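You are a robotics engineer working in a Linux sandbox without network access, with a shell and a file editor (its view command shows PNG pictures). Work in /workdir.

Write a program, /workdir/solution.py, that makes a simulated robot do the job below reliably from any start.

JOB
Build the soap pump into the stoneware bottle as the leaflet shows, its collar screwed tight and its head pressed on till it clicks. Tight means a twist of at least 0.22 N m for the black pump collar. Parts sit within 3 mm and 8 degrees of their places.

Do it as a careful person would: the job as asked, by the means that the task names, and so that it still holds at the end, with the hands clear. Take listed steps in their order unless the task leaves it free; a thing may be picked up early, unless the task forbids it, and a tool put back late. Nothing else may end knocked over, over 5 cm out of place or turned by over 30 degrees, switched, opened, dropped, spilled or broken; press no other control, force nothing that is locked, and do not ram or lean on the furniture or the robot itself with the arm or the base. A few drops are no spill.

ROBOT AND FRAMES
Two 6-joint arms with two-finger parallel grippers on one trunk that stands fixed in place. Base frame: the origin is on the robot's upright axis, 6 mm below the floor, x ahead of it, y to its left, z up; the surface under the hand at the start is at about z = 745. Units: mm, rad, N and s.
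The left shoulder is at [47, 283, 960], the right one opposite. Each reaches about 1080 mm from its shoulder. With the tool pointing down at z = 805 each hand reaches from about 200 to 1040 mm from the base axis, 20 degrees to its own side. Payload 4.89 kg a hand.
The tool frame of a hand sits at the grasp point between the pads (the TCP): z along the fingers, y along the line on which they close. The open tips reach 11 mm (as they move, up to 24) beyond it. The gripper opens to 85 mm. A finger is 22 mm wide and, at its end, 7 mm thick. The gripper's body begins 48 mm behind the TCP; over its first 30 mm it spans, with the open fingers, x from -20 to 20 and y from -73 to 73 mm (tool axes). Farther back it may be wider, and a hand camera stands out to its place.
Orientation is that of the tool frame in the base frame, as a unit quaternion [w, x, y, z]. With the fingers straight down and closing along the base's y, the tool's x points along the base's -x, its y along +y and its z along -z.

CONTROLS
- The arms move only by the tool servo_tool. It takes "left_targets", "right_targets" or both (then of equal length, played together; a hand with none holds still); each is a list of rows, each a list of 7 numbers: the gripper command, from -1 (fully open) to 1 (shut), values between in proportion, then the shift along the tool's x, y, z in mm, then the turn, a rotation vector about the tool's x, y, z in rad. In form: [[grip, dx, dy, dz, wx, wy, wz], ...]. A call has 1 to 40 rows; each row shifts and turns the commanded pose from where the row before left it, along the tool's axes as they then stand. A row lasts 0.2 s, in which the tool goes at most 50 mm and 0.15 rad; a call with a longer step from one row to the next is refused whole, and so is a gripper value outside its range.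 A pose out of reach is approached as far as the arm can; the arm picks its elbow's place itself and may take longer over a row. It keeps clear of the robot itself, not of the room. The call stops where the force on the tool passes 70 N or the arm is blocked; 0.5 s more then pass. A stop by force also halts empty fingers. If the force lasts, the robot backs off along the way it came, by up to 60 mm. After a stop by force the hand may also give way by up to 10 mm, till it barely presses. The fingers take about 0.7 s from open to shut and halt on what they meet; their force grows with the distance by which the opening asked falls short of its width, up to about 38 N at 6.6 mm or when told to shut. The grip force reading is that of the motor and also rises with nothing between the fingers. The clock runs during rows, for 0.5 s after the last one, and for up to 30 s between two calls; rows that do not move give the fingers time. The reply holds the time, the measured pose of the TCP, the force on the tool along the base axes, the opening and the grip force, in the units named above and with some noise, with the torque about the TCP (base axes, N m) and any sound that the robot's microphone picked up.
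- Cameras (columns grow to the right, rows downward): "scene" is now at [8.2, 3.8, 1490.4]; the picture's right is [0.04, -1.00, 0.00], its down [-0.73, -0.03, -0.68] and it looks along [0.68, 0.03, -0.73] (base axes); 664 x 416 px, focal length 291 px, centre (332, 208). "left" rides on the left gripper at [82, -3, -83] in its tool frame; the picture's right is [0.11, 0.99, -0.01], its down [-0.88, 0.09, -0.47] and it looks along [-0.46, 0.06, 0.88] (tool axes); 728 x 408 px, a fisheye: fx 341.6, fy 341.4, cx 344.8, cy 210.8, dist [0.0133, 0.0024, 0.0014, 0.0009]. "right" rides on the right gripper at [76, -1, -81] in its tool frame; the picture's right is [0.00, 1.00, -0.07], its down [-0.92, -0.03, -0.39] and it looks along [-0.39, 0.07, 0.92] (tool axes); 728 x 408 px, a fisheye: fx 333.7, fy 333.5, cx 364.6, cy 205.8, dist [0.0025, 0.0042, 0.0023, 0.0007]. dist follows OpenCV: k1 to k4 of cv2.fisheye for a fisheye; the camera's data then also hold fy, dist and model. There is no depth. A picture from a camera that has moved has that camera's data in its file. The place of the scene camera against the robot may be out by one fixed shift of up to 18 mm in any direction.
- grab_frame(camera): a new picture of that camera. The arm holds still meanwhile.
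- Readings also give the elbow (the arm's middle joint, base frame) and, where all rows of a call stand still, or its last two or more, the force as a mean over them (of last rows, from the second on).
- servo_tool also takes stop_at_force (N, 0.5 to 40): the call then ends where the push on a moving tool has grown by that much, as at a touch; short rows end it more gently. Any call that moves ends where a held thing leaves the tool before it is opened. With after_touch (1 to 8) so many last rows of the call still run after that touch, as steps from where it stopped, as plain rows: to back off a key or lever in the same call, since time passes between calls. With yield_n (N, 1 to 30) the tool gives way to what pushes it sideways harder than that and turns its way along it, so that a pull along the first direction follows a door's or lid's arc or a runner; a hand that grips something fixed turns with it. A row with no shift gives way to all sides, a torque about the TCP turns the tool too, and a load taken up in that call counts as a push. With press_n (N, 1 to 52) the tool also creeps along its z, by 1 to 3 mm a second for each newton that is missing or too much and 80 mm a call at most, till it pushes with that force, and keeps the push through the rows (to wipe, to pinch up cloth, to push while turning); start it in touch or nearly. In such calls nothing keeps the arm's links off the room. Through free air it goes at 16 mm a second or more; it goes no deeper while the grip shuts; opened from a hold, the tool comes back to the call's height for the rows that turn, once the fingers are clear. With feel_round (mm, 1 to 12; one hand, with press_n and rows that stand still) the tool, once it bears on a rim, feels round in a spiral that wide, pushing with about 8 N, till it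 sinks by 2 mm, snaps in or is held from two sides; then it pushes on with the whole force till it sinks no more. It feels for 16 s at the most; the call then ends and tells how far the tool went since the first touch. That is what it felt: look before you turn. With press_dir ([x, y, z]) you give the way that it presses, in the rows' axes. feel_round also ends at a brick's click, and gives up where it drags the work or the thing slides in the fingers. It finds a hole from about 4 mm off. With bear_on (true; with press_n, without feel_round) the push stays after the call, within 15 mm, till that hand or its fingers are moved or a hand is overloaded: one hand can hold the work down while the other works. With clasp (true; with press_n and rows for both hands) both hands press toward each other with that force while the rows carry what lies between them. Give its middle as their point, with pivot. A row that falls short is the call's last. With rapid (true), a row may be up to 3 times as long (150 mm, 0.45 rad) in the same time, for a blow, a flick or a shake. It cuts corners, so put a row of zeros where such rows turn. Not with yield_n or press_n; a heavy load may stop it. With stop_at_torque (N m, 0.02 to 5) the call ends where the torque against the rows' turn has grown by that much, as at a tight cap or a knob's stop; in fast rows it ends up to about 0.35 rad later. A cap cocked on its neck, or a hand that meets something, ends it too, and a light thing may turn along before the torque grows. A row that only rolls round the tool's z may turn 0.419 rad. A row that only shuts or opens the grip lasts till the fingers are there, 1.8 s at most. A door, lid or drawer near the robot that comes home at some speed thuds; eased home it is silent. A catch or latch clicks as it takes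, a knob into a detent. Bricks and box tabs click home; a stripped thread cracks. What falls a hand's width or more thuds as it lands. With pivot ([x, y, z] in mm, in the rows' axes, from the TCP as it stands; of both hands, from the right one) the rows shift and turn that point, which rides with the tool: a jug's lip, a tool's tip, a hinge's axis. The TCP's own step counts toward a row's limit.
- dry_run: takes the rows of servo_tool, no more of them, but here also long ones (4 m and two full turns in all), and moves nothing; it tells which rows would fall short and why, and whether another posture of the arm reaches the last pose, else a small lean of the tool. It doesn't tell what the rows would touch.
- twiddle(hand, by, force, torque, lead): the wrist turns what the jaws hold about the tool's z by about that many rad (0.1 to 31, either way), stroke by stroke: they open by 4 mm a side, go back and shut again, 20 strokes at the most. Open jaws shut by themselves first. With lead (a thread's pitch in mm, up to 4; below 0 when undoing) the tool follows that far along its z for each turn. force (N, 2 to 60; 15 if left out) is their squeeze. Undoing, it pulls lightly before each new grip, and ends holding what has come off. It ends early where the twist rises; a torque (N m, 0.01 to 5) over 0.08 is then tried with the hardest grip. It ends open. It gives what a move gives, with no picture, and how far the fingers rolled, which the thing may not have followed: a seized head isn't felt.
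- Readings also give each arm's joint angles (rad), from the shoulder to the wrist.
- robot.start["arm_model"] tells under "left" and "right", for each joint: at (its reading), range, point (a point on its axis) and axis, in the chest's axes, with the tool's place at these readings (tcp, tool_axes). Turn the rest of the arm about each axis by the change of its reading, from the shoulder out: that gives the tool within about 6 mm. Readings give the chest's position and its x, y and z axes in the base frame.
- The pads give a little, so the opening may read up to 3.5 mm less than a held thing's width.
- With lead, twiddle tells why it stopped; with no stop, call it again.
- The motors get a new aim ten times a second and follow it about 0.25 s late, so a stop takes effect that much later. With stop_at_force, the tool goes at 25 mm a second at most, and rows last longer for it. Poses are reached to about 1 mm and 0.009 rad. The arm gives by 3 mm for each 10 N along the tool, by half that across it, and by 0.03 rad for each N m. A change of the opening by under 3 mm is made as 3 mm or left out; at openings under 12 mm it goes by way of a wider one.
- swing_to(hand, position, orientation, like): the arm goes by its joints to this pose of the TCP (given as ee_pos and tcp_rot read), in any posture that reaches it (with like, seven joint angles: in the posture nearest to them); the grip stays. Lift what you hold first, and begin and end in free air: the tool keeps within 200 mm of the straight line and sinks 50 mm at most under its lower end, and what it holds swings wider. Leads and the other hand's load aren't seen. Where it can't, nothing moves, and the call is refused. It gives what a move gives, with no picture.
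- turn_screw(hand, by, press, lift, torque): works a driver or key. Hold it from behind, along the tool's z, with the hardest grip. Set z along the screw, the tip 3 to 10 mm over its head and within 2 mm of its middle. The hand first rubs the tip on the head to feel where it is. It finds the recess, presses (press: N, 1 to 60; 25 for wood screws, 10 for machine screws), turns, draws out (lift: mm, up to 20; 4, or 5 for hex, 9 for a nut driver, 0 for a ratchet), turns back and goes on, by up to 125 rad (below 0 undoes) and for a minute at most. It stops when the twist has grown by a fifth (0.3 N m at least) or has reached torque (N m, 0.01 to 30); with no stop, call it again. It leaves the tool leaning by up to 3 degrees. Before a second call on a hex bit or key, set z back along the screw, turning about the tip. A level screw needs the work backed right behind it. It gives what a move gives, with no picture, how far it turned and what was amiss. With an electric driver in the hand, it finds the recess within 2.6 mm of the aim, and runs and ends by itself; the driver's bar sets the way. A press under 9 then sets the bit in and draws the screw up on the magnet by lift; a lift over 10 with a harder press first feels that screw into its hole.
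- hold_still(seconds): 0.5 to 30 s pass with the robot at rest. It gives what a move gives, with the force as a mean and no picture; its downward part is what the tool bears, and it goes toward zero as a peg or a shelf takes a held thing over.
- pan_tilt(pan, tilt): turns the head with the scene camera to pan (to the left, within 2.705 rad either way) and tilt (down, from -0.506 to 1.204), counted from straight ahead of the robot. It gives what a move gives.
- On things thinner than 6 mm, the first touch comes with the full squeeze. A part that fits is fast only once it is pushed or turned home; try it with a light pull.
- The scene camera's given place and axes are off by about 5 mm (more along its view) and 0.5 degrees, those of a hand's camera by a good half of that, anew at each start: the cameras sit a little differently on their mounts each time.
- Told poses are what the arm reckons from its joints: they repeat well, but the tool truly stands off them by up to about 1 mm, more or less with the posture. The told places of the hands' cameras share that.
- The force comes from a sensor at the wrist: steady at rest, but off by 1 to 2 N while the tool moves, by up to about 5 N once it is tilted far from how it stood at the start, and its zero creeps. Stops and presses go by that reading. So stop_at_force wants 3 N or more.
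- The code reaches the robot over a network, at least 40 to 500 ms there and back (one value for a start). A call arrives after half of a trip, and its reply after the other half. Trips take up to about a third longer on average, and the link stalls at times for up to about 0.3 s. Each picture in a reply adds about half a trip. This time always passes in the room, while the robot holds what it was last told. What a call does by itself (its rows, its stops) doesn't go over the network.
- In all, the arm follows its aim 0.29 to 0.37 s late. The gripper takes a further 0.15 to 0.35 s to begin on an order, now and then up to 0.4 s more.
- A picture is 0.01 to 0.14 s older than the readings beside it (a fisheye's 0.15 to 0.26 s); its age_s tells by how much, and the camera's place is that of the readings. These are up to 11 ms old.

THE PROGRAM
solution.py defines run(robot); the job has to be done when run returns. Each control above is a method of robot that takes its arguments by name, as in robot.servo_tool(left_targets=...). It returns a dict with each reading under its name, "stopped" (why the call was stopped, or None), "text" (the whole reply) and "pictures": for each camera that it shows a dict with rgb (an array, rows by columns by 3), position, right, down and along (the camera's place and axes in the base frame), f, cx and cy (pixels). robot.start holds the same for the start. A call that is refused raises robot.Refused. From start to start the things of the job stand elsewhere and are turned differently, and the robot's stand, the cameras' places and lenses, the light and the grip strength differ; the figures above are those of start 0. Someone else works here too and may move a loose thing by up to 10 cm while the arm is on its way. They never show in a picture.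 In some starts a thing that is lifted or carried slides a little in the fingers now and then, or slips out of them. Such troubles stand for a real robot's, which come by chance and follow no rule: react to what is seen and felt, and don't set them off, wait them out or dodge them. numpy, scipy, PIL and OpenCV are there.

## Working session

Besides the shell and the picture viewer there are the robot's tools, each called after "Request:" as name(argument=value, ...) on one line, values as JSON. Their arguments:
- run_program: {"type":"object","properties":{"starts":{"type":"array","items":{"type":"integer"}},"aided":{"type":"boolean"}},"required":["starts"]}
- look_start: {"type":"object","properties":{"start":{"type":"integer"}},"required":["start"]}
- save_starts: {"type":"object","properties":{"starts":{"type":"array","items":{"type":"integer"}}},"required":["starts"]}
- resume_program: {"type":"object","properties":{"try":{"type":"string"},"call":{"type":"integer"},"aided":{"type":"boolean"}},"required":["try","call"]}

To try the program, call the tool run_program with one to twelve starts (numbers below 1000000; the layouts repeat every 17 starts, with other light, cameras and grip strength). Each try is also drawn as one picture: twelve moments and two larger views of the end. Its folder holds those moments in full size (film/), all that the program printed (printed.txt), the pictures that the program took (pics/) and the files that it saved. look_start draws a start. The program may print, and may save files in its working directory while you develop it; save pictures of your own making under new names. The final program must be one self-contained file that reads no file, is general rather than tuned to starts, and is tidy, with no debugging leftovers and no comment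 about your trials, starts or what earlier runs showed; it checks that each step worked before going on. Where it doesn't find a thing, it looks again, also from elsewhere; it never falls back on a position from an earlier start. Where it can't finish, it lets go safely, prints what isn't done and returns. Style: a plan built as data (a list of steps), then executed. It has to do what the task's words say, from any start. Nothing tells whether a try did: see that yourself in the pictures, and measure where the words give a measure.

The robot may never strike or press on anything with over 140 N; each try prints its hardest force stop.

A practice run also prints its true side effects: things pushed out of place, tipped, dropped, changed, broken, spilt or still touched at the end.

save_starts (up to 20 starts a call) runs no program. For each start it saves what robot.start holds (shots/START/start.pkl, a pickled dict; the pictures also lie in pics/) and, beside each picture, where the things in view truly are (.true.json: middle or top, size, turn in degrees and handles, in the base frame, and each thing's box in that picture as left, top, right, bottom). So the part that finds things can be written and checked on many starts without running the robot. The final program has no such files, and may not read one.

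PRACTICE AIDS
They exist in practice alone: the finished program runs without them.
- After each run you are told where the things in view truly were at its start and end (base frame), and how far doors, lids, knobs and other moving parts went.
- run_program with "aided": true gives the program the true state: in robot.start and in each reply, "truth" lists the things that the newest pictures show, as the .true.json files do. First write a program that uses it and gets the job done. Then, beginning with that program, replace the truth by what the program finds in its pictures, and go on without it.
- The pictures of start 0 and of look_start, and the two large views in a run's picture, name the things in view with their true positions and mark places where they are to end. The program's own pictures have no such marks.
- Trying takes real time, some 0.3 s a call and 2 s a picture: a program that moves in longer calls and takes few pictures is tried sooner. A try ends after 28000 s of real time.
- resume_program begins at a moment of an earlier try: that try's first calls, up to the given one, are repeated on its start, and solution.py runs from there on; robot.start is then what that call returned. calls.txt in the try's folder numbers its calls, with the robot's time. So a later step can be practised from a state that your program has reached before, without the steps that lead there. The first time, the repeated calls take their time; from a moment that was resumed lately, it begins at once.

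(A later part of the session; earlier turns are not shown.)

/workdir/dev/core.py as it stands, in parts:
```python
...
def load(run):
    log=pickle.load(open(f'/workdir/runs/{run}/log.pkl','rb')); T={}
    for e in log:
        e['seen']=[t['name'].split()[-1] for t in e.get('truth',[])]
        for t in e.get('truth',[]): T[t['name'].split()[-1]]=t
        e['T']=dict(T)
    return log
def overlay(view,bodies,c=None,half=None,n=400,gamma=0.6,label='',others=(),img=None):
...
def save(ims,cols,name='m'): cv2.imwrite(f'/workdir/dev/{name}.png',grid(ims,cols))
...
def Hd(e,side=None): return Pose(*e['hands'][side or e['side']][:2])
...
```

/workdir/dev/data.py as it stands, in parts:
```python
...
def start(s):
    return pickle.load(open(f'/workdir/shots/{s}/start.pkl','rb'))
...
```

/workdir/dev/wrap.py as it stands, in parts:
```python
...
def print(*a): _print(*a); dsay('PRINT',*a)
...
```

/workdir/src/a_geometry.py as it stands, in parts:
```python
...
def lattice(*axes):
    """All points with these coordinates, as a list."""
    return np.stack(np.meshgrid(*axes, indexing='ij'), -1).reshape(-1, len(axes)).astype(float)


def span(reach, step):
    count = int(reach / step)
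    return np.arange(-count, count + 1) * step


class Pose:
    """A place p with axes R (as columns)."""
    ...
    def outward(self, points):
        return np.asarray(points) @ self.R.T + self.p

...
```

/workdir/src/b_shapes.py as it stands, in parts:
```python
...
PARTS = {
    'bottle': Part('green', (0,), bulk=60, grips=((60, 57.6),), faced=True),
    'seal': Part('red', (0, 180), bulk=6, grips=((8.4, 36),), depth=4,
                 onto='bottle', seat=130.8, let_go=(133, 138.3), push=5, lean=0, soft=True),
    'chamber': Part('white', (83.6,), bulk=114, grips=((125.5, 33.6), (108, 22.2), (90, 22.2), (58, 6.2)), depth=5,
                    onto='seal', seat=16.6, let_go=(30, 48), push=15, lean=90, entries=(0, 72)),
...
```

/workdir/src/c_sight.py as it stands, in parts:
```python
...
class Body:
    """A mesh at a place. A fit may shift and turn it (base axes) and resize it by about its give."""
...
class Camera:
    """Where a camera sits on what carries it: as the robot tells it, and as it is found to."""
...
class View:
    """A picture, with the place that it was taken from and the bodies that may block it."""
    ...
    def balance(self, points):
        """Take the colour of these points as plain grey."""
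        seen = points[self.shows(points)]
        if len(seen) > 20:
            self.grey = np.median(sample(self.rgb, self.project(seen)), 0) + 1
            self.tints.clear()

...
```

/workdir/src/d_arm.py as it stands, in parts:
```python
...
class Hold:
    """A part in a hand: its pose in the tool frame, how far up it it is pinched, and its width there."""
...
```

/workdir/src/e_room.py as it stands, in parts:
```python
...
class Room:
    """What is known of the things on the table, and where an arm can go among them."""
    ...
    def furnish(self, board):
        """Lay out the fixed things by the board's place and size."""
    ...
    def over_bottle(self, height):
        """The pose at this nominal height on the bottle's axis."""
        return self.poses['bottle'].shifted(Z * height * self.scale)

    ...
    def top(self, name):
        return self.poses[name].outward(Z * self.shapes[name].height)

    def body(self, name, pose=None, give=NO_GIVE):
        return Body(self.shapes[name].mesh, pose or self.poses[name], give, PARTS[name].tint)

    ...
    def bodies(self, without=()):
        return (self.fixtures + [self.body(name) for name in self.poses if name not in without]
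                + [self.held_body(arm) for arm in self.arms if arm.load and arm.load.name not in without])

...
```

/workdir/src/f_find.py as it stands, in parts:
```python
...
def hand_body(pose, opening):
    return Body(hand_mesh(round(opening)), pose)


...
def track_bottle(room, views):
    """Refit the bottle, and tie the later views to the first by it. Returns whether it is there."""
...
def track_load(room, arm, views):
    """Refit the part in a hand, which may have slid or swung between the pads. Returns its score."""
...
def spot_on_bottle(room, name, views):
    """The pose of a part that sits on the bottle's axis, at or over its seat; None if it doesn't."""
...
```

```bash
cd /workdir && cut -c1-200 runs/025_start5/trace.txt | grep -v try_at | head -100
```

```text
   0     0 survey 
   3     0   calibrate <<run_path>.Camera object at 0x7fef6acaecf0> (( ) ( )) #2 -> 0.75 m0.61 
   3     0   calibrate <<run_path>.Camera object at 0x7fef6acfde50> (( ) ( )) #2 -> 0.74 m0.60 
  23    28   calibrate <<run_path>.Camera object at 0x7fef6acaecf0> (( ) ( ) ( ) ( ) ( ) ( ) ( ) ( )) #8 -> 0.76 m0.71 
  23    28   calibrate <<run_path>.Camera object at 0x7fef6acfde50> (( ) ( ) ( ) ( ) ( ) ( ) ( ) ( )) #8 -> 0.76 m0.64 
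  23    28   spot bottle #8 -> P[641.7 -76.9 754.8] tilt 0.0 az 171 m0.46 | err [-0.4  0.1 -0.2] tilt 0/0 yaw -1.2
  23    28   spot collar #8 -> P[ 805.8 -158.9  754.8] tilt 0.0 az 2 m0.57 | err [-0.2  0.1  0.5] tilt 0/0
  23    28   spot seal #8 -> P[ 572.4 -138.   754.8] tilt 0.0 az -5 m0.64 | err [ 0.4 -0.  -0.4] tilt 0/0
  23    28   spot chamber #8 -> P[877.9 110.6 757.7] tilt 83.6 az -62 m0.54 | err [-0.6  0.9  1.1] tilt 84/83
  23    28   spot head #8 -> P[ 534.8 -313.4  754.8] tilt 0.0 az 96 m0.33 | err [1.  0.  0.5] tilt 0/0 yaw 0.1
  23    28   spot sleeve #8 -> P[ 505.2 -160.4  746. ] tilt 0.0 az 8 m0.52 | err [ 0.2  0.6 -0.3] tilt 0/0
  23    28   spot spring #8 -> P[ 649.8 -202.3  754.8] tilt 0.0 az 10 m0.13 | err [-0.2 -0.3  0.4] tilt 0/0
  23    28   spot ball #8 -> P[637.3 110.  767. ] tilt 0.0 az -8 m0.50 | err [-0.7  0.   0.2] tilt 0/0
  23    28   spot piston #8 -> P[746.4 138.5 754.8] tilt 0.0 az -1 m0.39 | err [-0.6 -0.5 -0.2] tilt 0/0
  23    28   search ()
  23    28 install seal
  23    28   fetch seal
  27    48     track seal #9 -> True m0.74 | err [-0.3  0.1 -0.4] tilt 0/0
  27    48     take right Hold(name='seal', pose=<<run_path>.Pose object at 0x7fef6a98a5f0>, height=np.float64(8.167798795114939), width=np.float64(35.00485197906402))
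  31    57     take right Hold(name='seal', pose=<<run_path>.Pose object at 0x7fef6a98a5f0>, height=np.float64(8.167798795114939), width=np.float64(35.00485197906402)) #9 -> None m0.74 opening 16.0
  31    57   set_in right
  37    68     track_bottle  #11 -> True m0.34 [641.2 -76.8 754.8] 171.8 | err [-0.9  0.2 -0.2] tilt 0/0 yaw -0.2
  37    68     track_load right #11 -> 0.60 m0.60 inhand [-0.8  0.  29.2] rel [-0.3 -0.2] h 154.6 tilt 0.1 | err [-0.1 -0.1 -0.1] tilt 0/0
  42    72     track_bottle  #13 -> True m0.36 [641.2 -77.  754.8] 171.9 | err [-0.9 -0.  -0.2] tilt 0/0 yaw -0.1
  42    72     track_load right #13 -> 0.59 m0.58 inhand [-1.   0.2 29.8] rel [0.1 1.2] h 142.4 tilt 0.1 | err [0.3 0.2 0. ] tilt 0/0
  42    72     lower_in right [0. 0. 0.]
  45    78       STOP stopped in row 3 (right hand): the force on the tool changed by as much as was asked; the commanded pose now l
  46    79     lower_in right [0. 0. 0.] #13 -> True m0.58 rel [-0.   0.1] h 136.2 tilt 0.4 [ 0.1  0.1 -0.2]
  48    82   inspect right seal
  52    85     track_bottle  #15 -> True m0.34 [641.1 -77.3 754.8] 171.9 | err [-1.  -0.2 -0.2] tilt 0/0 yaw -0.1
  52    85     spot_on_bottle seal #15 -> P[641.4 -76.9 887.6] tilt 0.7 az 170 m0.67 rel [0.3 0.3] h 136.5 tilt 0.7 | err [-0.6  0.   0.3] tilt 1/0
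  52    85 press_home seal 20 (25 48)
  56    94   STOP stopped in row 14 (right hand): the force on the tool changed by as much as was asked; the commanded pose now 
  59   100   STOP stopped in row 4 (right hand): the held thing left the tool; the commanded pose is now the measured one
  60   102   inspect right seal
  64   104     track_bottle  #17 -> True m0.37 [641.9 -76.3 754.8] 172.5 | err [-0.2  0.7 -0.2] tilt 0/0 yaw 0.5
  64   104     spot_on_bottle seal #17 -> P[642.3 -76.3 881.9] tilt 0.6 az 178 m0.71 rel [ 0.3 -0. ] h 130.7 tilt 0.6 | err [ 0.3 -0.3 -0.3] tilt 1/0
  64   104 install chamber
  64   104   fetch chamber
  69   117     track chamber #18 -> True m0.72 | err [0.3 0.2 1.1] tilt 84/83
  69   117     take left Hold(name='chamber', pose=<<run_path>.Pose object at 0x7fef6a988050>, height=np.float64(122.03080342701486), width=np.float64(32.671195180459755))
  73   125     take left Hold(name='chamber', pose=<<run_path>.Pose object at 0x7fef6a988050>, height=np.float64(122.03080342701486), width=np.float64(32.671195180459755)) #18 -> None m0.72 opening 32
  73   125   set_in left
  80   141     track_bottle  #20 -> True m0.49 [642.1 -74.7 754.8] 172.0 | err [-0.   2.4 -0.2] tilt 0/0 yaw -0.0
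  80   141     track_load left #20 -> 0.44 m0.43 inhand [99.2  1.2 90.5] rel [ 1.9 -2.2] h 156.9 tilt 0.9 | err [ 0.   0.4 -1. ] tilt 1/1
  85   145     track_bottle  #22 -> True m0.46 [642.3 -76.5 754.8] 170.8 | err [ 0.2  0.5 -0.2] tilt 0/0 yaw -1.2
  85   145     track_load left #22 -> 0.43 m0.43 inhand [98.5  1.2 91.1] rel [1.1 0.9] h 145.5 tilt 0.5 | err [-0.2 -0.4 -0.1] tilt 0/0
  89   148     track_bottle  #24 -> True m0.48 [641.9 -77.1 754.8] 172.0 | err [-0.2 -0.  -0.2] tilt 0/0 yaw -0.0
  89   148     track_load left #24 -> 0.43 m0.43 inhand [98.5  1.1 91.2] rel [1.4 1.4] h 145.4 tilt 0.4 | err [-0.2 -0.6 -0.2] tilt 0/0
  94   157     track_bottle  #26 -> True m0.39 [641.7 -76.4 754.8] 171.7 | err [-0.4  0.6 -0.2] tilt 0/0 yaw -0.3
  94   157     track_load left #26 -> 0.24 m0.24 inhand [96.6  0.6 93.7] rel [ 2.1 -3.6] h 74.1 tilt 2.2 | err [-0.1 -1.6  0.4] tilt 2/0
  99   161     track_bottle  #28 -> True m0.40 [641.9 -76.5 754.8] 171.8 | err [-0.2  0.5 -0.2] tilt 0/0 yaw -0.2
  99   161     track_load left #28 -> 0.26 m0.24 inhand [96.5  0.9 93.6] rel [-0.1  0.6] h 73.7 tilt 0.5 | err [ 0.3 -1.3  0.1] tilt 0/3
  99   161     lower_in left [0. 0. 0.]
 102   170     lower_in left [0. 0. 0.] #28 -> True m0.24 rel [-0.1  0.4] h 29.1 tilt 0.3 [ 3.  -1.8 -0.3]
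 104   174   inspect left chamber
 108   177     track_bottle  #30 -> True m0.41 [642.1 -76.2 754.8] 172.0 | err [-0.   0.8 -0.2] tilt 0/0 yaw -0.0
 108   177     spot_on_bottle chamber #30 -> P[641.5 -76.1 771.4] tilt 0.3 az 173 m0.35 rel [-0.6  0.2] h 17.1 tilt 0.3 | err [-0.2  0.9  0. ] tilt 0/0
 108   177 press_home chamber 14 (20 40)
 108   177 install ball
 108   177   fetch ball
 113   190     track ball #31 -> True m0.32 | err [-2.9 -0.8  0.2] tilt 0/0
 113   190     take left Hold(name='ball', pose=<<run_path>.Pose object at 0x7fef6a9e15c0>, height=np.float64(5.347963496801448), width=np.float64(10.695926993602896))
 117   199     take left Hold(name='ball', pose=<<run_path>.Pose object at 0x7fef6a9e15c0>, height=np.float64(5.347963496801448), width=np.float64(10.695926993602896)) #31 -> None m0.32 opening 10.4
 117   199   set_in left
 123   211     track_bottle  #33 -> True m0.40 [641.3 -76.6 754.8] 174.2 | err [-0.8  0.4 -0.2] tilt 0/0 yaw 2.2
 123   211     track_load left #33 -> 0.34 m0.30 inhand [-1.5 -1.4 26.7] rel [ 0.6 -1.1] h 170.1 tilt 0.3 | err [-2.   1.3 -0.5] tilt 0/26
 128   216     track_bottle  #35 -> True m0.38 [641.6 -76.7 754.8] 173.3 | err [-0.5  0.3 -0.2] tilt 0/0 yaw 1.3
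 128   216     track_load left #35 -> 0.23 m0.26 inhand [-2.8 -3.6 26.8] rel [-1.3 -1.7] h 157.5 tilt 0.3 | err [-2.7 -1.5 -0.7] tilt 0/26
 133   220     track_bottle  #37 -> True m0.39 [641.3 -76.4 754.8] 173.4 | err [-0.8  0.6 -0.2] tilt 0/0 yaw 1.4
 133   220     track_load left #37 -> 0.14 m0.15 inhand [-2.6 -4.1 27.2] rel [-0.2 -0.5] h 155.9 tilt 0.3 | err [-3.9 -0.9 -1.4] tilt 0/26
 133   220 PRINT let the ball into the chamber: the ball does not sit in the fingers as it should
 133   220 clear_hands 
 135   224   put_down left
 138   240     STOP stopped in row 20 (left hand): the force on the tool changed by as much as was asked; the commanded pose now l
 142   252 install ball
 142   252   fetch ball
 142   252     search (ball) [611.1  44.9 780.8]
 157   276       spot ball #41 -> P[637.3 110.  767. ] tilt 0.0 az -8 m0.55 | err [29.3 65.  12.2] tilt 0/26
 161   285     track ball #42 -> True m0.36 | err [25.7 66.1 12.2] tilt 0/26
 161   285     take left Hold(name='ball', pose=<<run_path>.Pose object at 0x7fef6a9ad550>, height=np.float64(5.347963496801448), width=np.float64(10.695926993602896))
 164   292 PRINT let the ball into the chamber: the fingers did not close on the ball
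 164   292 clear_hands 
 167   299 install ball
 167   299   fetch ball
 171   307     track ball #43 -> True m0.33 | err [28.  65.6 12.2] tilt 0/26
 171   307     take left Hold(name='ball', pose=<<run_path>.Pose object at 0x7fef6aa0d8d0>, height=np.float64(5.347963496801448), width=np.float64(10.695926993602896))
 174   313 PRINT let the ball into the chamber: the fingers did not close on the ball
 174   313 clear_hands 
 177   321 install ball
 177   321   fetch ball
 181   329     track ball #44 -> True m0.32 | err [24.7 66.3 12.2] tilt 0/26
 181   329     take left Hold(name='ball', pose=<<run_path>.Pose object at 0x7fef6a9b5710>, height=np.float64(5.347963496801448), width=np.float64(10.695926993602896))
 184   336 PRINT let the ball into the chamber: the fingers did not close on the ball
 184   336 clear_hands 
 187   343 install ball
 187   343   fetch ball
 191   351     track ball #45 -> True m0.36 | err [25.  66.4 12.2] tilt 0/26
 191   351     take left Hold(name='ball', pose=<<run_path>.Pose object at 0x7fef6a68c590>, height=np.float64(5.347963496801448), width=np.float64(10.695926993602896))
 194   358 PRINT let the ball into the chamber: the fingers did not close on the ball
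```

```bash
cd /workdir && sed -E 's/Hold\(name=.([a-z]+).*\)\)/\1/' runs/025_start2/trace.txt | cut -c1-170 | grep -v 'try_at\|calibrate\|track_bottle' | sed 's/STOP stopped in row/STOP/; s/the force on the tool changed.*/force/'
```

```text
   0     0 survey 
  23    29   spot bottle #8 -> P[676.8 -65.7 757.7] tilt 0.0 az 167 m0.42 | err [-0.3  0.3  0.7] tilt 0/0 yaw -0.9
  23    29   spot collar #8 -> P[ 661.1 -306.7  757.7] tilt 0.0 az 10 m0.47 | err [0.1 1.3 0.6] tilt 0/0
  23    29   spot seal #8 -> P[ 459.9 -194.3  748.8] tilt 0.0 az -3 m0.63 | err [0.9 0.7 0.7] tilt 0/0
  23    29   spot chamber #8 -> P[746.6 -70.4 760.7] tilt 83.6 az 11 m0.63 | err [0.1 0.5 1.1] tilt 84/84
  23    29   spot head #8 -> P[ 554.4 -252.5  757.7] tilt 0.0 az -35 m0.37 | err [0.1 0.7 0.6] tilt 0/0 yaw -0.5
  23    29   spot sleeve #8 -> P[ 539.5 -172.8  748.8] tilt 0.0 az 16 m0.54 | err [0.5 0.2 0.6] tilt 0/0
  23    29   spot spring #8 -> P[ 797.5 -100.6  757.7] tilt 0.0 az 0 m0.35 | err [-0.5  0.4  0.6] tilt 0/0
  23    29   spot ball #8 -> P[687.4 123.9 770.1] tilt 0.0 az -12 m0.46 | err [-1.6 -0.1  0.4] tilt 0/0
  23    29   spot piston #8 -> P[739.6  74.8 757.7] tilt 0.0 az 3 m0.29 | err [-0.4 -0.2  0.1] tilt 0/0
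  23    29   search ()
  23    29 install seal
  23    29   fetch seal
  27    47     track seal #9 -> True m0.79 | err [-0.8  0.7  0.7] tilt 0/0
  27    47     take right seal
  31    56     take right seal #9 -> None m0.79 opening 16.4
  31    56   set_in right
  37    68     track_load right #11 -> 0.58 m0.25 inhand [ 0.1  0.1 26. ] rel [1.2 0.5] h 154.7 tilt 0.5 | err [-0.4 -0.7  0.3] tilt 0/2
  42    73     track_load right #13 -> 0.59 m0.59 inhand [-0.7  0.2 26.8] rel [0.6 0.1] h 142.2 tilt 1.1 | err [-0.5 -0.  -0.1] tilt 1/1
  42    73     lower_in right [0. 0. 0.]
  45    78     lower_in right [0. 0. 0.] #13 -> True m0.59 rel [ 0.3 -0. ] h 135.0 tilt 0.3 [-0.7  0.8  7.7]
  47    82   inspect right seal
  51    85     spot_on_bottle seal #15 -> P[675.9 -66.6 892. ] tilt 0.2 az 170 m0.65 rel [-0.  -0.1] h 136.0 tilt 0.2 | err [-1.1 -0.6 -0.2] tilt 0/0
  51    85 press_home seal 20 (25 48)
  55    94   STOP 14 (right hand): force
  58   100   STOP 4 (right hand): the held thing left the tool; the commanded pose is now the measured one
  59   102   inspect right seal
  63   104     spot_on_bottle seal #17 -> P[676.8 -65.8 886.5] tilt 0.9 az 164 m0.71 rel [0.3 0. ] h 130.5 tilt 0.9 | err [-0.1  0.2  0.4] tilt 1/0
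  63   104 install chamber
  63   104   fetch chamber
  68   119     track chamber #18 -> True m0.75 | err [1.3 0.4 1.1] tilt 84/84
  68   119     take right chamber
  72   128     take right chamber #18 -> None m0.75 opening 33.5
  72   128   set_in right
  78   141     track_load right #20 -> 0.28 m0.27 inhand [ 82.   -0.2 113.1] rel [2.4 1.1] h 156.3 tilt 0.6 | err [-0.3  0.3 -0.3] tilt 1/1
  83   145     track_load right #22 -> 0.29 m0.29 inhand [ 81.9   0.2 113.5] rel [0.7 0.4] h 145.7 tilt 0.1 | err [-0.4  1.   0.2] tilt 0/0
  87   148     track_load right #24 -> 0.27 m0.27 inhand [ 82.    0.3 113.6] rel [0.7 0.4] h 145.7 tilt 0.2 | err [-0.4  1.   0.2] tilt 0/0
  92   158     track_load right #26 -> 0.30 m0.29 inhand [ 83.9  -0.1 111.5] rel [-0.9 -3.5] h 73.4 tilt 1.3 | err [ 0.2  1.2 -0.2] tilt 1/2
  92   158     lower_in right [0. 0. 0.]
  95   167     lower_in right [0. 0. 0.] #26 -> True m0.29 rel [0.3 0.6] h 31.0 tilt 0.3 [ 1.4  2.3 -0.5]
  97   171   inspect right chamber
 101   174     spot_on_bottle chamber #28 -> P[676.8 -65.  772.4] tilt 0.9 az 167 m0.42 rel [-0.3 -0.2] h 14.9 tilt 0.9 | err [-0.5  1.8 -1.9] tilt 1/0
 101   174 press_home chamber 14 (20 40)
 101   174 install ball
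 101   174   fetch ball
 106   187     track ball #29 -> True m0.41 | err [-0.6  0.8  0.4] tilt 0/0
 106   187     take left ball
 110   196     take left ball #29 -> None m0.41 opening 10.8
 110   196   set_in left
 117   209     track_load left #31 -> 0.33 m0.26 inhand [-0.2 -0.2 27.4] rel [0.4 1.5] h 166.1 tilt 0.1 | err [-0.1  0.4  0.1] tilt 0/5
 122   213     track_load left #33 -> 0.34 m0.38 inhand [ 6.2 -0.6 20.5] rel [-2.   7.1] h 162.1 tilt 0.1 | err [-2.8  5.9  7.1] tilt 0/5
 127   218     track_load left #35 -> 0.37 m0.31 inhand [ 5.7 -0.6 20.5] rel [1.  1.3] h 155.9 tilt 0.1 | err [-3.4  4.8  7. ] tilt 0/5
 127   218     lower_in left [0. 0. 0.]
 128   220       STOP 4 (left hand): force
 129   221     lower_in left [0. 0. 0.] #35 -> False m0.31 rel [0.9 1.7] h 155.4 tilt 0.1 [-0.5  1.1  0.3]
 134   224     track_load left #37 -> 0.38 m0.38 inhand [ 5.6 -1.  20.9] rel [1. 1.] h 155.0 tilt 0.0 | err [-2.7  5.   7.1] tilt 0/5
 134   224     lower_in left [0. 0. 0.]
 135   226       STOP 4 (left hand): force
 136   227     lower_in left [0. 0. 0.] #37 -> False m0.38 rel [1.1 1.1] h 155.2 tilt 0.0 [-0.8  0.9  1.2]
 141   231     track_load left #39 -> 0.43 m0.43 inhand [ 5.4 -1.  21.2] rel [1.1 0.9] h 154.8 tilt 0.0 | err [-3.5  4.9  5.9] tilt 0/5
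 141   231     lower_in left [0.6 0.6 0. ]
 142   233       STOP 4 (left hand): force
 143   234     lower_in left [0.6 0.6 0. ] #39 -> False m0.43 rel [1.4 0.9] h 155.0 tilt 0.1 [-0.7  1.5  0.8]
 148   237     track_load left #41 -> 0.39 m0.31 inhand [ 5.2 -1.  21.4] rel [1.4 1.1] h 154.7 tilt 0.1 | err [-3.1  4.7  5.8] tilt 0/5
 148   237     lower_in left [-0.6  0.6  0. ]
 149   239       STOP 4 (left hand): force
 150   240     lower_in left [-0.6  0.6  0. ] #41 -> False m0.31 rel [1.2 1.2] h 154.4 tilt 0.0 [0.  0.8 0.6]
 155   244     track_load left #43 -> 0.45 m0.45 inhand [ 5.  -1.  21.8] rel [1.4 0.9] h 154.1 tilt 0.0 | err [-3.3  4.7  6.2] tilt 0/5
 155   244     lower_in left [-0.6 -0.6  0. ]
 156   245       STOP 3 (left hand): force
 157   246     lower_in left [-0.6 -0.6  0. ] #43 -> False m0.45 rel [1.2 0.7] h 154.2 tilt 0.0 [-0.6  1.2  0.4]
 162   250     track_load left #45 -> 0.40 m0.31 inhand [ 4.7 -1.  22. ] rel [1.3 0.5] h 154.0 tilt 0.0 | err [-3.4  4.3  6.1] tilt 0/5
 162   250     lower_in left [ 0.6 -0.6  0. ]
 163   252       STOP 3 (left hand): force
 164   253     lower_in left [ 0.6 -0.6  0. ] #45 -> False m0.31 rel [1.3 0.5] h 153.9 tilt 0.0 [-0.5  1.3  0.1]
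 169   256     track_load left #47 -> 0.42 m0.34 inhand [ 4.5 -0.9 22.2] rel [1.4 0.2] h 153.7 tilt 0.0 | err [-3.2  4.1  5.8] tilt 0/5
 169   256     lower_in left [1.3 0.7 0. ]
 170   258       STOP 4 (left hand): force
 171   260     lower_in left [1.3 0.7 0. ] #47 -> False m0.34 rel [2.  0.8] h 153.5 tilt 0.0 [-0.3  0.4  0. ]
 176   263     track_load left #49 -> 0.25 m0.29 inhand [10.5 -1.2 15.7] rel [-0.9  6.2] h 160.2 tilt 0.0 | err [-5.4  9.  12.2] tilt 0/5
 177   265     STOP 3 (left hand): force
 182   268     track_load left #51 -> 0.33 m0.20 inhand [10.2 -1.1 15.6] rel [-1.5  5.8] h 160.5 tilt 0.1 | err [-5.4  8.9 12.5] tilt 0/5
 183   270     STOP 3 (left hand): force
 188   274     track_load left #53 -> 0.31 m0.17 inhand [10.  -1.  15.6] rel [-1.3  5.6] h 160.4 tilt 0.1 | err [-5.1  8.7 12.4] tilt 0/5
 189   275     STOP 3 (left hand): force
 194   279     track_load left #55 -> 0.33 m0.35 inhand [ 9.9 -0.9 15.7] rel [-1.4  5.6] h 160.2 tilt 0.1 | err [-5.   8.8 12.2] tilt 0/5
 195   280     STOP 3 (left hand): force
 200   284     track_load left #57 -> 0.33 m0.13 inhand [ 9.9 -0.9 15.8] rel [-1.3  5.5] h 160.1 tilt 0.4 | err [-5.8  8.5 12.2] tilt 0/4
 201   286     STOP 3 (left hand): force
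 202   287     lower_in left [0.  1.5 0. ]
 203   288       STOP 3 (left hand): force
 204   289     lower_in left [0.  1.5 0. ] #57 -> False m0.13 rel [-1.3  5.4] h 160.3 tilt 0.3 [-0.1  0.8 -0.4]
 209   293     track_load left #59 -> 0.33 m0.25 inhand [ 9.9 -1.  16. ] rel [-1.3  5.1] h 160.1 tilt 0.3 | err [-5.   8.4 12.1] tilt 0/4
 210   294     STOP 3 (left hand): force
 215   298     track_load left #61 -> 0.34 m0.25 inhand [ 9.8 -1.2 16.1] rel [-1.3  5.2] h 159.7 tilt 0.3 | err [-5.   8.4 11.8] tilt 0/4
 216   300     STOP 3 (left hand): force
 221   303     track_load left #63 -> 0.30 m0.30 inhand [ 9.8 -1.1 15.9] rel [-1.3  5.5] h 159.9 tilt 0.3 | err [-5.7  8.3 12. ] tilt 0/5
 222   305     STOP 3 (left hand): force
 227   308     track_load left #65 -> 0.28 m0.23 inhand [ 9.7 -1.1 15.9] rel [-1.3  5.4] h 160.0 tilt 0.3 | err [-5.7  9.  12. ] tilt 0/5
 228   310     STOP 3 (left hand): force
 233   314     track_load left #67 -> 0.30 m0.27 inhand [ 9.9 -0.9 16. ] rel [-1.3  5.3] h 159.7 tilt 0.3 | err [-5.7  9.  11.8] tilt 0/5
 234   315     STOP 3 (left hand): force
 235   316     lower_in left [-1.3  0.7  0. ]
 236   318       STOP 4 (left hand): force
 237   319     lower_in left [-1.3  0.7  0. ] #67 -> False m0.27 rel [-1.1  5.8] h 159.9 tilt 0.3 [ 0.2  0.5 -0.1]
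 242   322     track_load left #69 -> 0.37 m0.41 inhand [ 4.8 -0.9 21.8] rel [1.1 1.1] h 153.9 tilt 0.3 | err [-3.4  3.9  6.1] tilt 0/4
 242   322     lower_in left [-1.3 -0.7  0. ]
 243   324       STOP 3 (left hand): force
 244   325     lower_in left [-1.3 -0.7  0. ] #69 -> False m0.41 rel [0.8 0.6] h 153.8 tilt 0.1 [-0.4  0.8  0.4]
 249   329     track_load left #71 -> 0.25 m0.26 inhand [ 5.1 -3.9 22.2] rel [-2.  -0.4] h 153.4 tilt 0.1 | err [-5.5  3.4  5.5] tilt 0/5
 254   333     track_load left #73 -> 0.27 m0.28 inhand [ 5.3 -4.2 22.3] rel [0.9 2. ] h 154.7 tilt 0.3 | err [-6.4  3.6  4.8] tilt 0/4
 254   333     lower_in left [-0.  -1.5  0. ]
 255   335       STOP 4 (left hand): force
 256   336     lower_in left [-0.  -1.5  0. ] #73 -> False m0.28 rel [0.5 1.5] h 154.5 tilt 0.3 [-1.2  0.4  0.5]
 261   339     track_load left #75 -> 0.24 m0.28 inhand [-0.8 -4.1 29.4] rel [ 3.2 -4.1] h 147.4 tilt 0.3 | err [-3.  -2.5 -1.4] tilt 0/4
 266   344     track_load left #77 -> 0.26 m0.04 inhand [-0.9 -3.9 29.4] rel [1.4 1.3] h 154.8 tilt 0.3 | err [-2.8 -2.1 -2.1] tilt 0/5
 266   344     lower_in left [ 1.3 -0.8  0. ]
 269   348     lower_in left [ 1.3 -0.8  0. ] #77 -> True m0.04 rel [-0.3 -0.1] h 146.4 tilt 0.3 [0.1 0.7 0.3]
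 271   352   inspect left ball
 277   361     light_in_bore  #79 -> (0.28 0.02) m0.41 
 277   361 install spring
 277   361   fetch spring
 282   374     track spring #80 -> True m0.54 | err [-1.8  0.3  0.6] tilt 0/0
 282   374     take right spring
 286   382     take right spring #80 -> None m0.54 opening 16.4
 286   382   set_in right
 293   395     track_load right #82 -> 0.36 m0.37 inhand [-2.5  1.1 42.6] rel [1.7 3.5] h 164.6 tilt 3.4 | err [-0.5  0.5  0. ] tilt 3/1
 298   400     track_load right #84 -> 0.34 m0.34 inhand [-3.1  0.7 43.3] rel [1.3 2. ] h 154.2 tilt 2.2 | err [-1.1  0.8 -1.3] tilt 2/4
 303   403     track_load right #86 -> 0.32 m0.30 inhand [-3.2  0.7 44.1] rel [1.3 1.8] h 154.5 tilt 0.4 | err [-0.8  1.7 -1.9] tilt 0/5
 303   403     lower_in right [0. 0. 0.]
 306   410       STOP 7 (right hand): force
 307   411     lower_in right [0. 0. 0.] #86 -> True m0.30 rel [1.1 0.8] h 141.1 tilt 0.4 [-0.9  0.8  0.2]
 309   414   inspect right spring
 315   423     light_in_bore  #88 -> (0.21 0.15) m0.41 
 315   423 install piston
 315   423   fetch piston
 320   437     track piston #89 -> True m0.61 | err [-0.4 -0.3  0.1] tilt 0/0
 320   437     take left piston
 324   446     take left piston #89 -> None m0.61 opening 10.8
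 324   446   set_in left
 331   458     track_load left #91 -> 0.55 m0.55 inhand [-1.   0.2 62.6] rel [1.8 2. ] h 165.9 tilt 1.6 | err [ 0.4 -0.1  0.9] tilt 2/0
 336   463     track_load left #93 -> 0.52 m0.52 inhand [-1.   0.  62.9] rel [1.6 1.5] h 154.8 tilt 0.4 | err [-0.5 -0.2 -0. ] tilt 0/2
 336   463     lower_in left [0. 0. 0.]
 339   470     lower_in left [0. 0. 0.] #93 -> True m0.52 rel [ 0.5 -0.1] h 130.9 tilt 0.2 [ 1.  -0.2  4.7]
 341   475   inspect left piston
 345   477     spot_on_bottle piston #95 -> P[679.7 -68.7 886.9] tilt 0.9 az 165 m0.58 rel [ 0.7 -1.2] h 130.8 tilt 0.9 | err [ 0.4 -0.4  0.3] tilt 1/1
 345   477 press_home piston 0 (15)
 345   477 install collar
 345   477   fetch collar
 350   489     track collar #96 -> True m0.53 | err [-0.7  0.1  0.6] tilt 0/0
 350   489     take right collar
 354   498     take right collar #96 -> None m0.53 opening 44.5
 354   498   set_in right
 361   513     track_load right #98 -> 0.52 m0.53 inhand [-0.1  0.5 30.8] rel [ 0.1 -0.6] h 204.4 tilt 1.7 | err [-0.7  0.6  0.4] tilt 2/0
 366   517     track_load right #100 -> 0.50 m0.49 inhand [-0.1  0.3 31. ] rel [ 0.4 -1.3] h 192.9 tilt 0.5 | err [-0.6  0.8  0.1] tilt 1/2
 366   517     lower_in right [0. 0. 0.]
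 369   529     lower_in right [0. 0. 0.] #100 -> True m0.49 rel [1.3 0.5] h 134.7 tilt 0.5 [-1.1 -0.7  7.8]
 371   533   inspect right collar
 375   536     spot_on_bottle collar #102 -> P[679.3 -67.2 890.6] tilt 1.3 az 152 m0.63 rel [0.1 0. ] h 134.6 tilt 1.3 | err [-0.5  0.   0.5] tilt 1/0
 375   536 screw_collar 
 375   536   steady_bottle 
 387   567   inspect left collar
 391   570     spot_on_bottle collar #105 -> P[680.2 -67.9 891.1] tilt 2.9 az 169 m0.47 rel [-0.2 -0. ] h 135.0 tilt 2.9 | err [-0.2 -0.2  0.9] tilt 3/0
 413   602   screw_stroke left #105 -> False m0.47 [680.4 -68.3 917.5] [0.4 4.3 6.3] 0.03 roll 2.4
 415   613   inspect left collar
 419   615     spot_on_bottle collar #107 -> P[680.2 -68.2 887.9] tilt 3.2 az 167 m0.43 rel [-0.2  0.3] h 131.8 tilt 3.2 | err [-0.2  0.5 -0.2] tilt 3/0
 441   646   screw_stroke left #107 -> False m0.43 [681.7 -67.6 915. ] [1.8 2.9 5.1] 0.01 roll 2.4
 443   657   inspect left collar
 447   659     spot_on_bottle collar #109 -> P[681.  -68.3 885.4] tilt 3.4 az 163 m0.42 rel [-0.2 -0.1] h 129.4 tilt 3.4 | err [-0.3 -0.4 -0.7] tilt 3/0
 470   691   screw_stroke left #109 -> False m0.42 [681.2 -66.9 911.8] [-1.   2.2  5.3] -0.02 roll 2.6
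 472   702   inspect left collar
 476   704     spot_on_bottle collar #111 -> P[681.2 -67.7 882.9] tilt 3.6 az 164 m0.37 rel [-0.  -0.2] h 126.8 tilt 3.6 | err [-0.3  0.1 -0.2] tilt 4/0
 496   733   screw_stroke left #111 -> True m0.37 [681.8 -66.6 910.2] [0.7 3.1 5.1] 0.46 roll 1.5
 499   744   inspect left collar
 503   747     spot_on_bottle collar #113 -> P[681.2 -67.9 882. ] tilt 3.4 az 167 m0.45 rel [-0.2 -0.2] h 125.9 tilt 3.4 | err [-0.1 -0.1  0.9] tilt 3/0
 505   752 install sleeve
 505   752   fetch sleeve
 510   767     track sleeve #114 -> True m0.68 | err [-0.2  0.2  0.6] tilt 0/0
 510   767     take right sleeve
 514   776     take right sleeve #114 -> None m0.68 opening 20.8
 514   776   set_in right
 521   790     track_load right #116 -> 0.62 m0.61 inhand [-0.4  0.1 30.9] rel [ 0.2 -1.9] h 204.2 tilt 1.6 | err [-0.1  0.   0.1] tilt 2/0
 526   794     track_load right #118 -> 0.58 m0.58 inhand [-0.3  0.5 30.9] rel [ 0.6 -0.5] h 193.7 tilt 0.4 | err [ 0.  -0.6 -0.3] tilt 0/2
 526   794     lower_in right [0. 0. 0.]
 529   803     lower_in right [0. 0. 0.] #118 -> True m0.58 rel [0.7 0.3] h 155.5 tilt 0.2 [-1.9  0.4  5.1]
 531   807   inspect right sleeve
 535   810     spot_on_bottle sleeve #120 -> P[681.1 -66.8 910.7] tilt 0.9 az 163 m0.66 rel [0.7 0.3] h 155.0 tilt 0.9 | err [-0.8  0.2 -0.5] tilt 1/0
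 535   810 install head
 535   810   fetch head
 540   821     track head #121 -> True m0.59 | err [-0.   0.5  0.6] tilt 0/0 yaw 0.3
 540   821     take right head
 544   829     take right head #121 -> None m0.59 opening 29.6
 544   829   set_in right
 550   842     track_load right #123 -> 0.50 m0.50 inhand [-0.5 -0.1 37.6] rel [ 0.9 -1. ] h 202.9 tilt 1.4 yaw 1.7 | err [ 0.1 -0.4  1.2] tilt 1/0 yaw 0.6
 550   842 PRINT set the head on, its nozzle over the label: the head sits askew in the fingers
 550   842 clear_hands 
 552   847   put_down right
 555   859     STOP 21 (right hand): force
 559   869 install head
 559   869   fetch head
 559   869     search (head) [ 675.9 -316.3  795. ]
 574   896       spot head #127 -> P[ 675.4 -317.9  757.7] tilt 0.0 az 179 m0.39 | err [-0.3  0.2  0.6] tilt 0/0 yaw -0.6
 578   905     track head #128 -> True m0.64 | err [0.  0.4 0.6] tilt 0/0 yaw -0.5
 578   905     take right head
 582   914     take right head #128 -> None m0.64 opening 29.6
 582   914   set_in right
 583   915     STOP 5 (right hand): the held thing left the tool; the commanded pose is now the measured one
 583   915 PRINT set the head on, its nozzle over the label: the head has left the fingers
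 583   915 clear_hands 
 586   922 install head
 586   922   fetch head
 586   922     search (head) [ 675.9 -316.3  795. ]
 601   949       spot head #132 -> P[ 731.2 -318.6  744.3] tilt 6.4 az -11 m0.54 | err [  0.3   0.4 -11.1] tilt 6/180 yaw 179.5
 605   957     track head #133 -> True m0.51 | err [  0.4   0.6 -11.1] tilt 6/180 yaw 179.6
 605   957     take right head
 609   966     take right head #133 -> None m0.51 opening 29.2
 609   966   set_in right
 615   980     track_load right #135 -> 0.36 m0.37 inhand [-2.5  1.5 39.8] rel [-1.8 -2.7] h 201.4 tilt 4.1 yaw 0.7 | err [  0.6  -0.  -14.3] tilt 4/174 yaw 179.7
 620   985     track_load right #137 -> 0.36 m0.36 inhand [-3.   1.7 40.4] rel [-0.7 -0.5] h 193.3 tilt 0.4 yaw 0.2 | err [  0.1   0.5 -14.5] tilt 0/174 yaw -179.9
 620   985     lower_in right [0. 0. 0.]
 623   991     lower_in right [0. 0. 0.] #137 -> True m0.36 rel [-0.2 -0.1] h 172.8 tilt 0.2 yaw -0.2 [-1.   0.6  2.9]
 624   993   SOUND heard: thud
 625   995   inspect right head
 629   998     spot_on_bottle head #139 -> None m0.03 
 629   998 PRINT set the head on, its nozzle over the label: the head is not on the bottle
 629   998 clear_hands 
 633  1013 install head
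 633  1013   fetch head
 633  1013     search (head) [ 675.9 -316.3  795. ]
 648  1039       spot head #143 -> P[458.5  84.4 756.4] tilt 67.0 az -174 m0.53 | err [-4.1 -6.1  4.1] tilt 67/69 yaw -6.4
 648  1039 PRINT set the head on, its nozzle over the label: no hand can get at the head
 648  1039 clear_hands 
 648  1039 install head
 648  1039   fetch head
 648  1039 PRINT set the head on, its nozzle over the label: no hand can get at the head
 648  1039 clear_hands 
 648  1039 install head
 648  1039   fetch head
 648  1039 PRINT set the head on, its nozzle over the label: no hand can get at the head
 648  1039 clear_hands 
 648  1039 PRINT Not done: set the head on, its nozzle over the label; press the head on till it clicks; take the hands away
```

```bash
cd /workdir/dev && cat >> core.py <<'E'
class Rb: pass
_start=pickle.load(open('/workdir/shots/5/start.pkl','rb'))
def load2(run):
    log=pickle.load(open(glob.glob(f'/workdir/runs/{run}/log2.pkl')[0],'rb')); T={}
    for e in log:
        e['seen']=[t['name'].split()[-1] for t in e['truth']]
        for t in e['truth']: T[t['name'].split()[-1]]=t
        e['T']=dict(T)
    return log
def pic_of(e): return dict(e['pic'],rgb=cv2.imdecode(e['pic']['rgb'],1))
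def room_of(e):
    rb=Rb(); rb.start=_start; room=Room(rb); p,R,k=e['board']; room.furnish(Body(None,Pose(p,R),size=k))
    room.poses={n:Pose(*v) for n,v in e['poses'].items()}; room.built=list(e['built'])
    for a in room.arms:
        a.pose=Pose(*e['hands'][a.side][:2]); a.opening=e['hands'][a.side][2]
        a.camera.told_mount,a.camera.mount=(Pose(*c) for c in e['cams'][a.side])
        if a.side in e['loads']:
            n,p,R=e['loads'][a.side][:3]; a.load=mk_hold(n,Pose(p,R),k)
    return room
def mk_hold(n,pose,k): return Hold(n,pose,*(np.array(PARTS[n].grips[0])*k))
def view2(room,e):
    a=room.arms[e['side']=='right']; v=View(pic_of(e),a.camera,[hand_body(Hd(e,k),e['hands'][k][2]) for k in e['hands']])
    v.balance(room.board.outward(lattice(span(120,15),span(280,15),[0]))); return v
E
cat > t16.py <<'E'
from core import *
ims=[]
for run,idx in (('025_start5',(3,4,31,42,38,39,40,32,33,34,35)),('025_start2',(3,4,29,30,31,32,33,78,87,80,85,86))):
    log=load2(run)
    for i in idx:
        e=log[i]; room=room_of(log[max(i,9)]); v=view2(room,e); n='spring' if i>=80 else 'ball'
        c=np.array(e['T'][n]['centre']) if i!=42 else room.ball_stand.p+Z*5
        if i in (78,87): c=room.top('chamber')
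        ims.append(overlay(v,[],c,25,230,.7,'%d'%i))
save(ims,8)
E
python t16.py
```

```text
(no output)
```

View /workdir/dev/m.png

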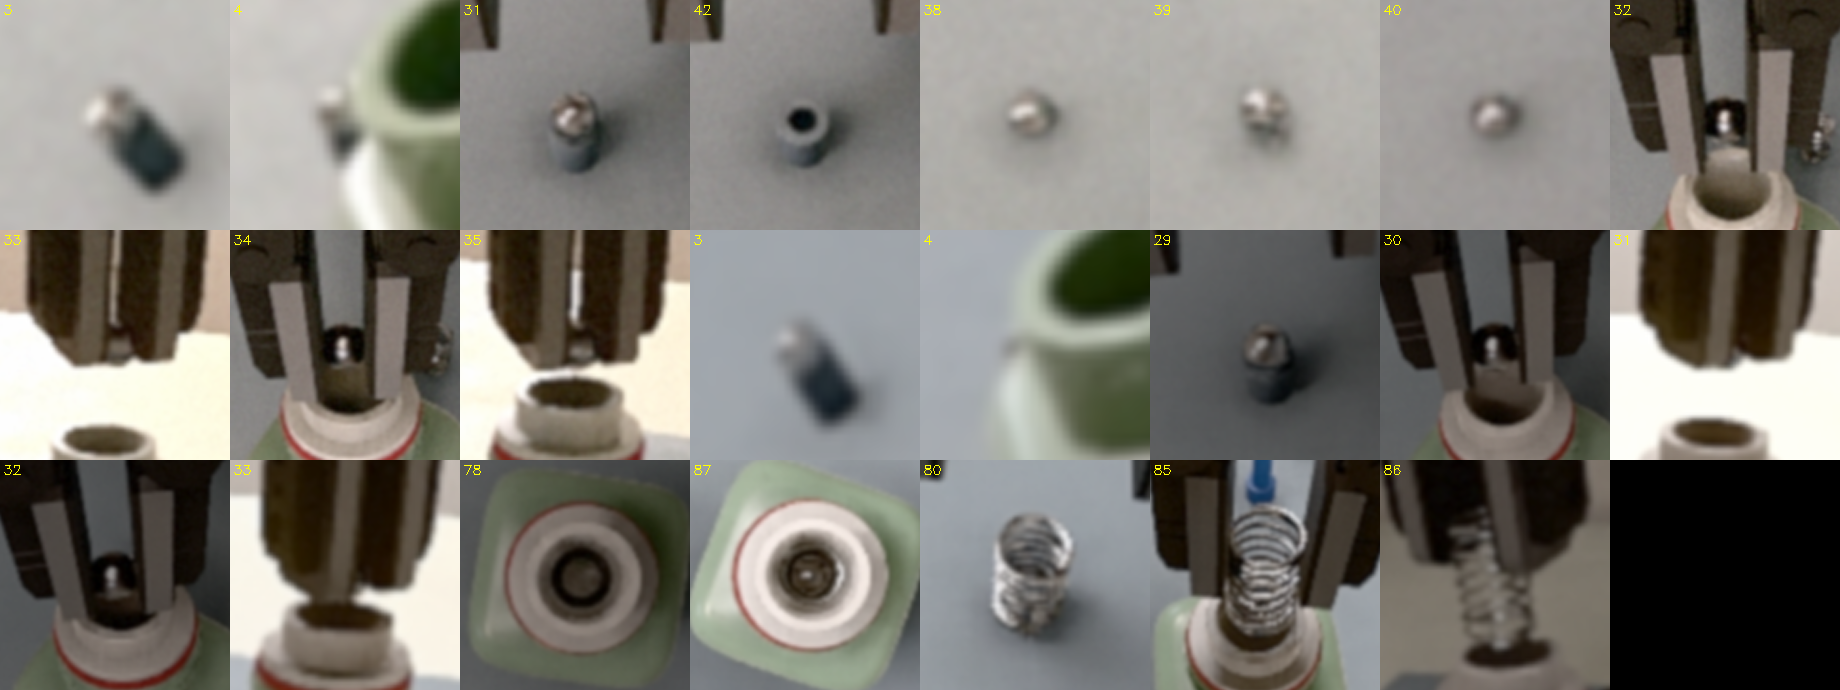

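```bash
cd /workdir/dev && cat > t17.py <<'E'
from core import *
ims=[]
log=load2('025_start2')
for i in (80,81,82):
    e=log[i]; room=room_of(e); v=view2(room,e); v.rgb=pic_of(e)['rgb'].astype(np.float32)
    ims.append(overlay(v,[],np.array(e['T']['spring']['centre']),19,450,.7,'%d yaw %d'%(i,e['T']['spring']['yaw'])))
for run,idx in (('019_start5',(14,15,16)),('015_start5',(38,40))):
    log=load(run)
    for i in idx:
        e=log[i]; v=View(e['pic'],Camera(Hd(e),e['pic'])); v.rgb=e['pic']['rgb'].astype(np.float32)
        ims.append(overlay(v,[],np.array(e['T']['spring']['centre']),19,450,.7,'%d yaw %d'%(i,e['T']['spring']['yaw'])))
save(ims,4)
E
python t17.py
```

```text
(no output)
```

View /workdir/dev/m.png

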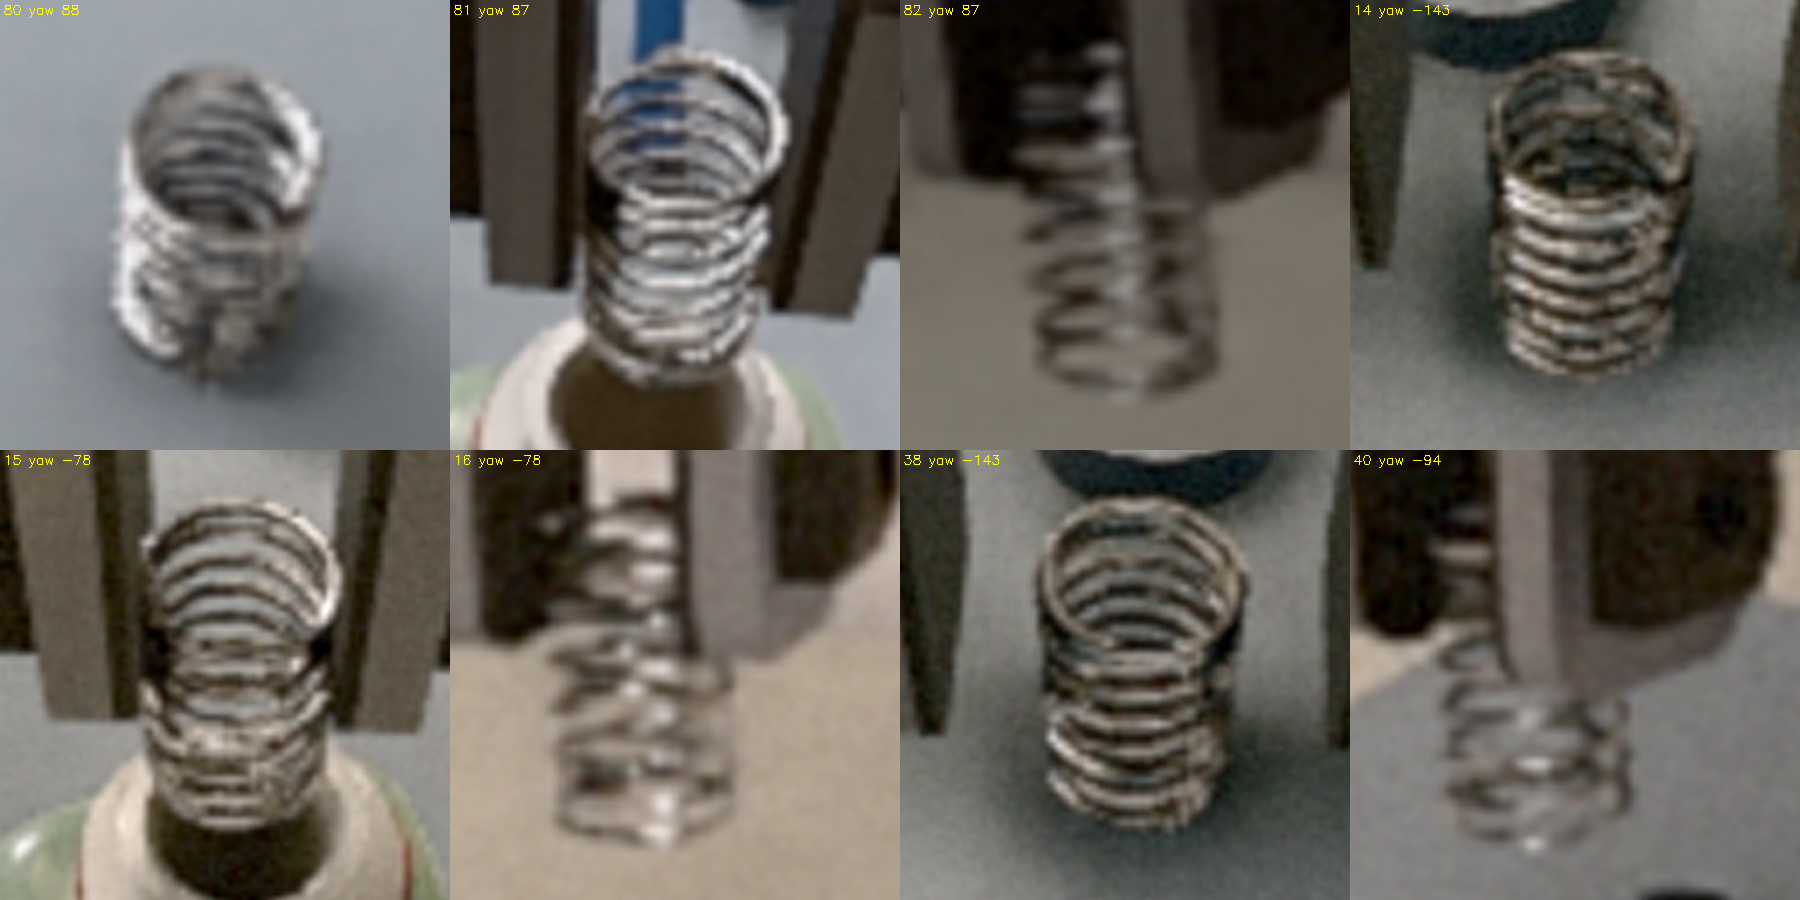

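```bash
cd /workdir/dev && cat > ov.py <<'E'
from core import *
# ov.py run:idx[:name] ...   idx = second picture of a pair
ims=[]
for arg in sys.argv[1:]:
    run,i,*n=arg.split(':'); log=load2(run); i=int(i); room=room_of(log[i]); views=[view2(room,e) for e in log[i-1:i+1]]
    arm=room.arms[log[i-1]['side']=='right']; c0=views[1].carrier.p
    ok=track_bottle(room,views); T=log[i]['T']; msg=''
    if arm.load: msg=track_load(room,arm,views)
    if n: room.poses[n[0]]=spot_on_bottle(room,n[0],views)
    print(arg,ok,msg,room.body('bottle').middle-T['bottle']['centre'],views[1].carrier.p-c0)
    bs=room.bodies()[6:]
    for v in views:
        ims.append(overlay(v,bs,room.over_bottle(100).p,85,420,.6,arg)); ims.append(overlay(v,bs,room.over_bottle(150).p,35,420,.6))
save(ims,4)
E
python ov.py 025_start2:28:chamber 025_start5:20 025_start5:26
```

```text
025_start2:28:chamber True  [0.01 1.24 0.74] [-0.21  0.78 -2.83]
025_start5:20 True 0.43516663805768435 [-0.01  2.35 -0.21] [-0.34 -0.2   0.74]
025_start5:26 True 0.24292841675438784 [-0.36  0.61 -0.2 ] [-0.65 -1.36  0.58]
```

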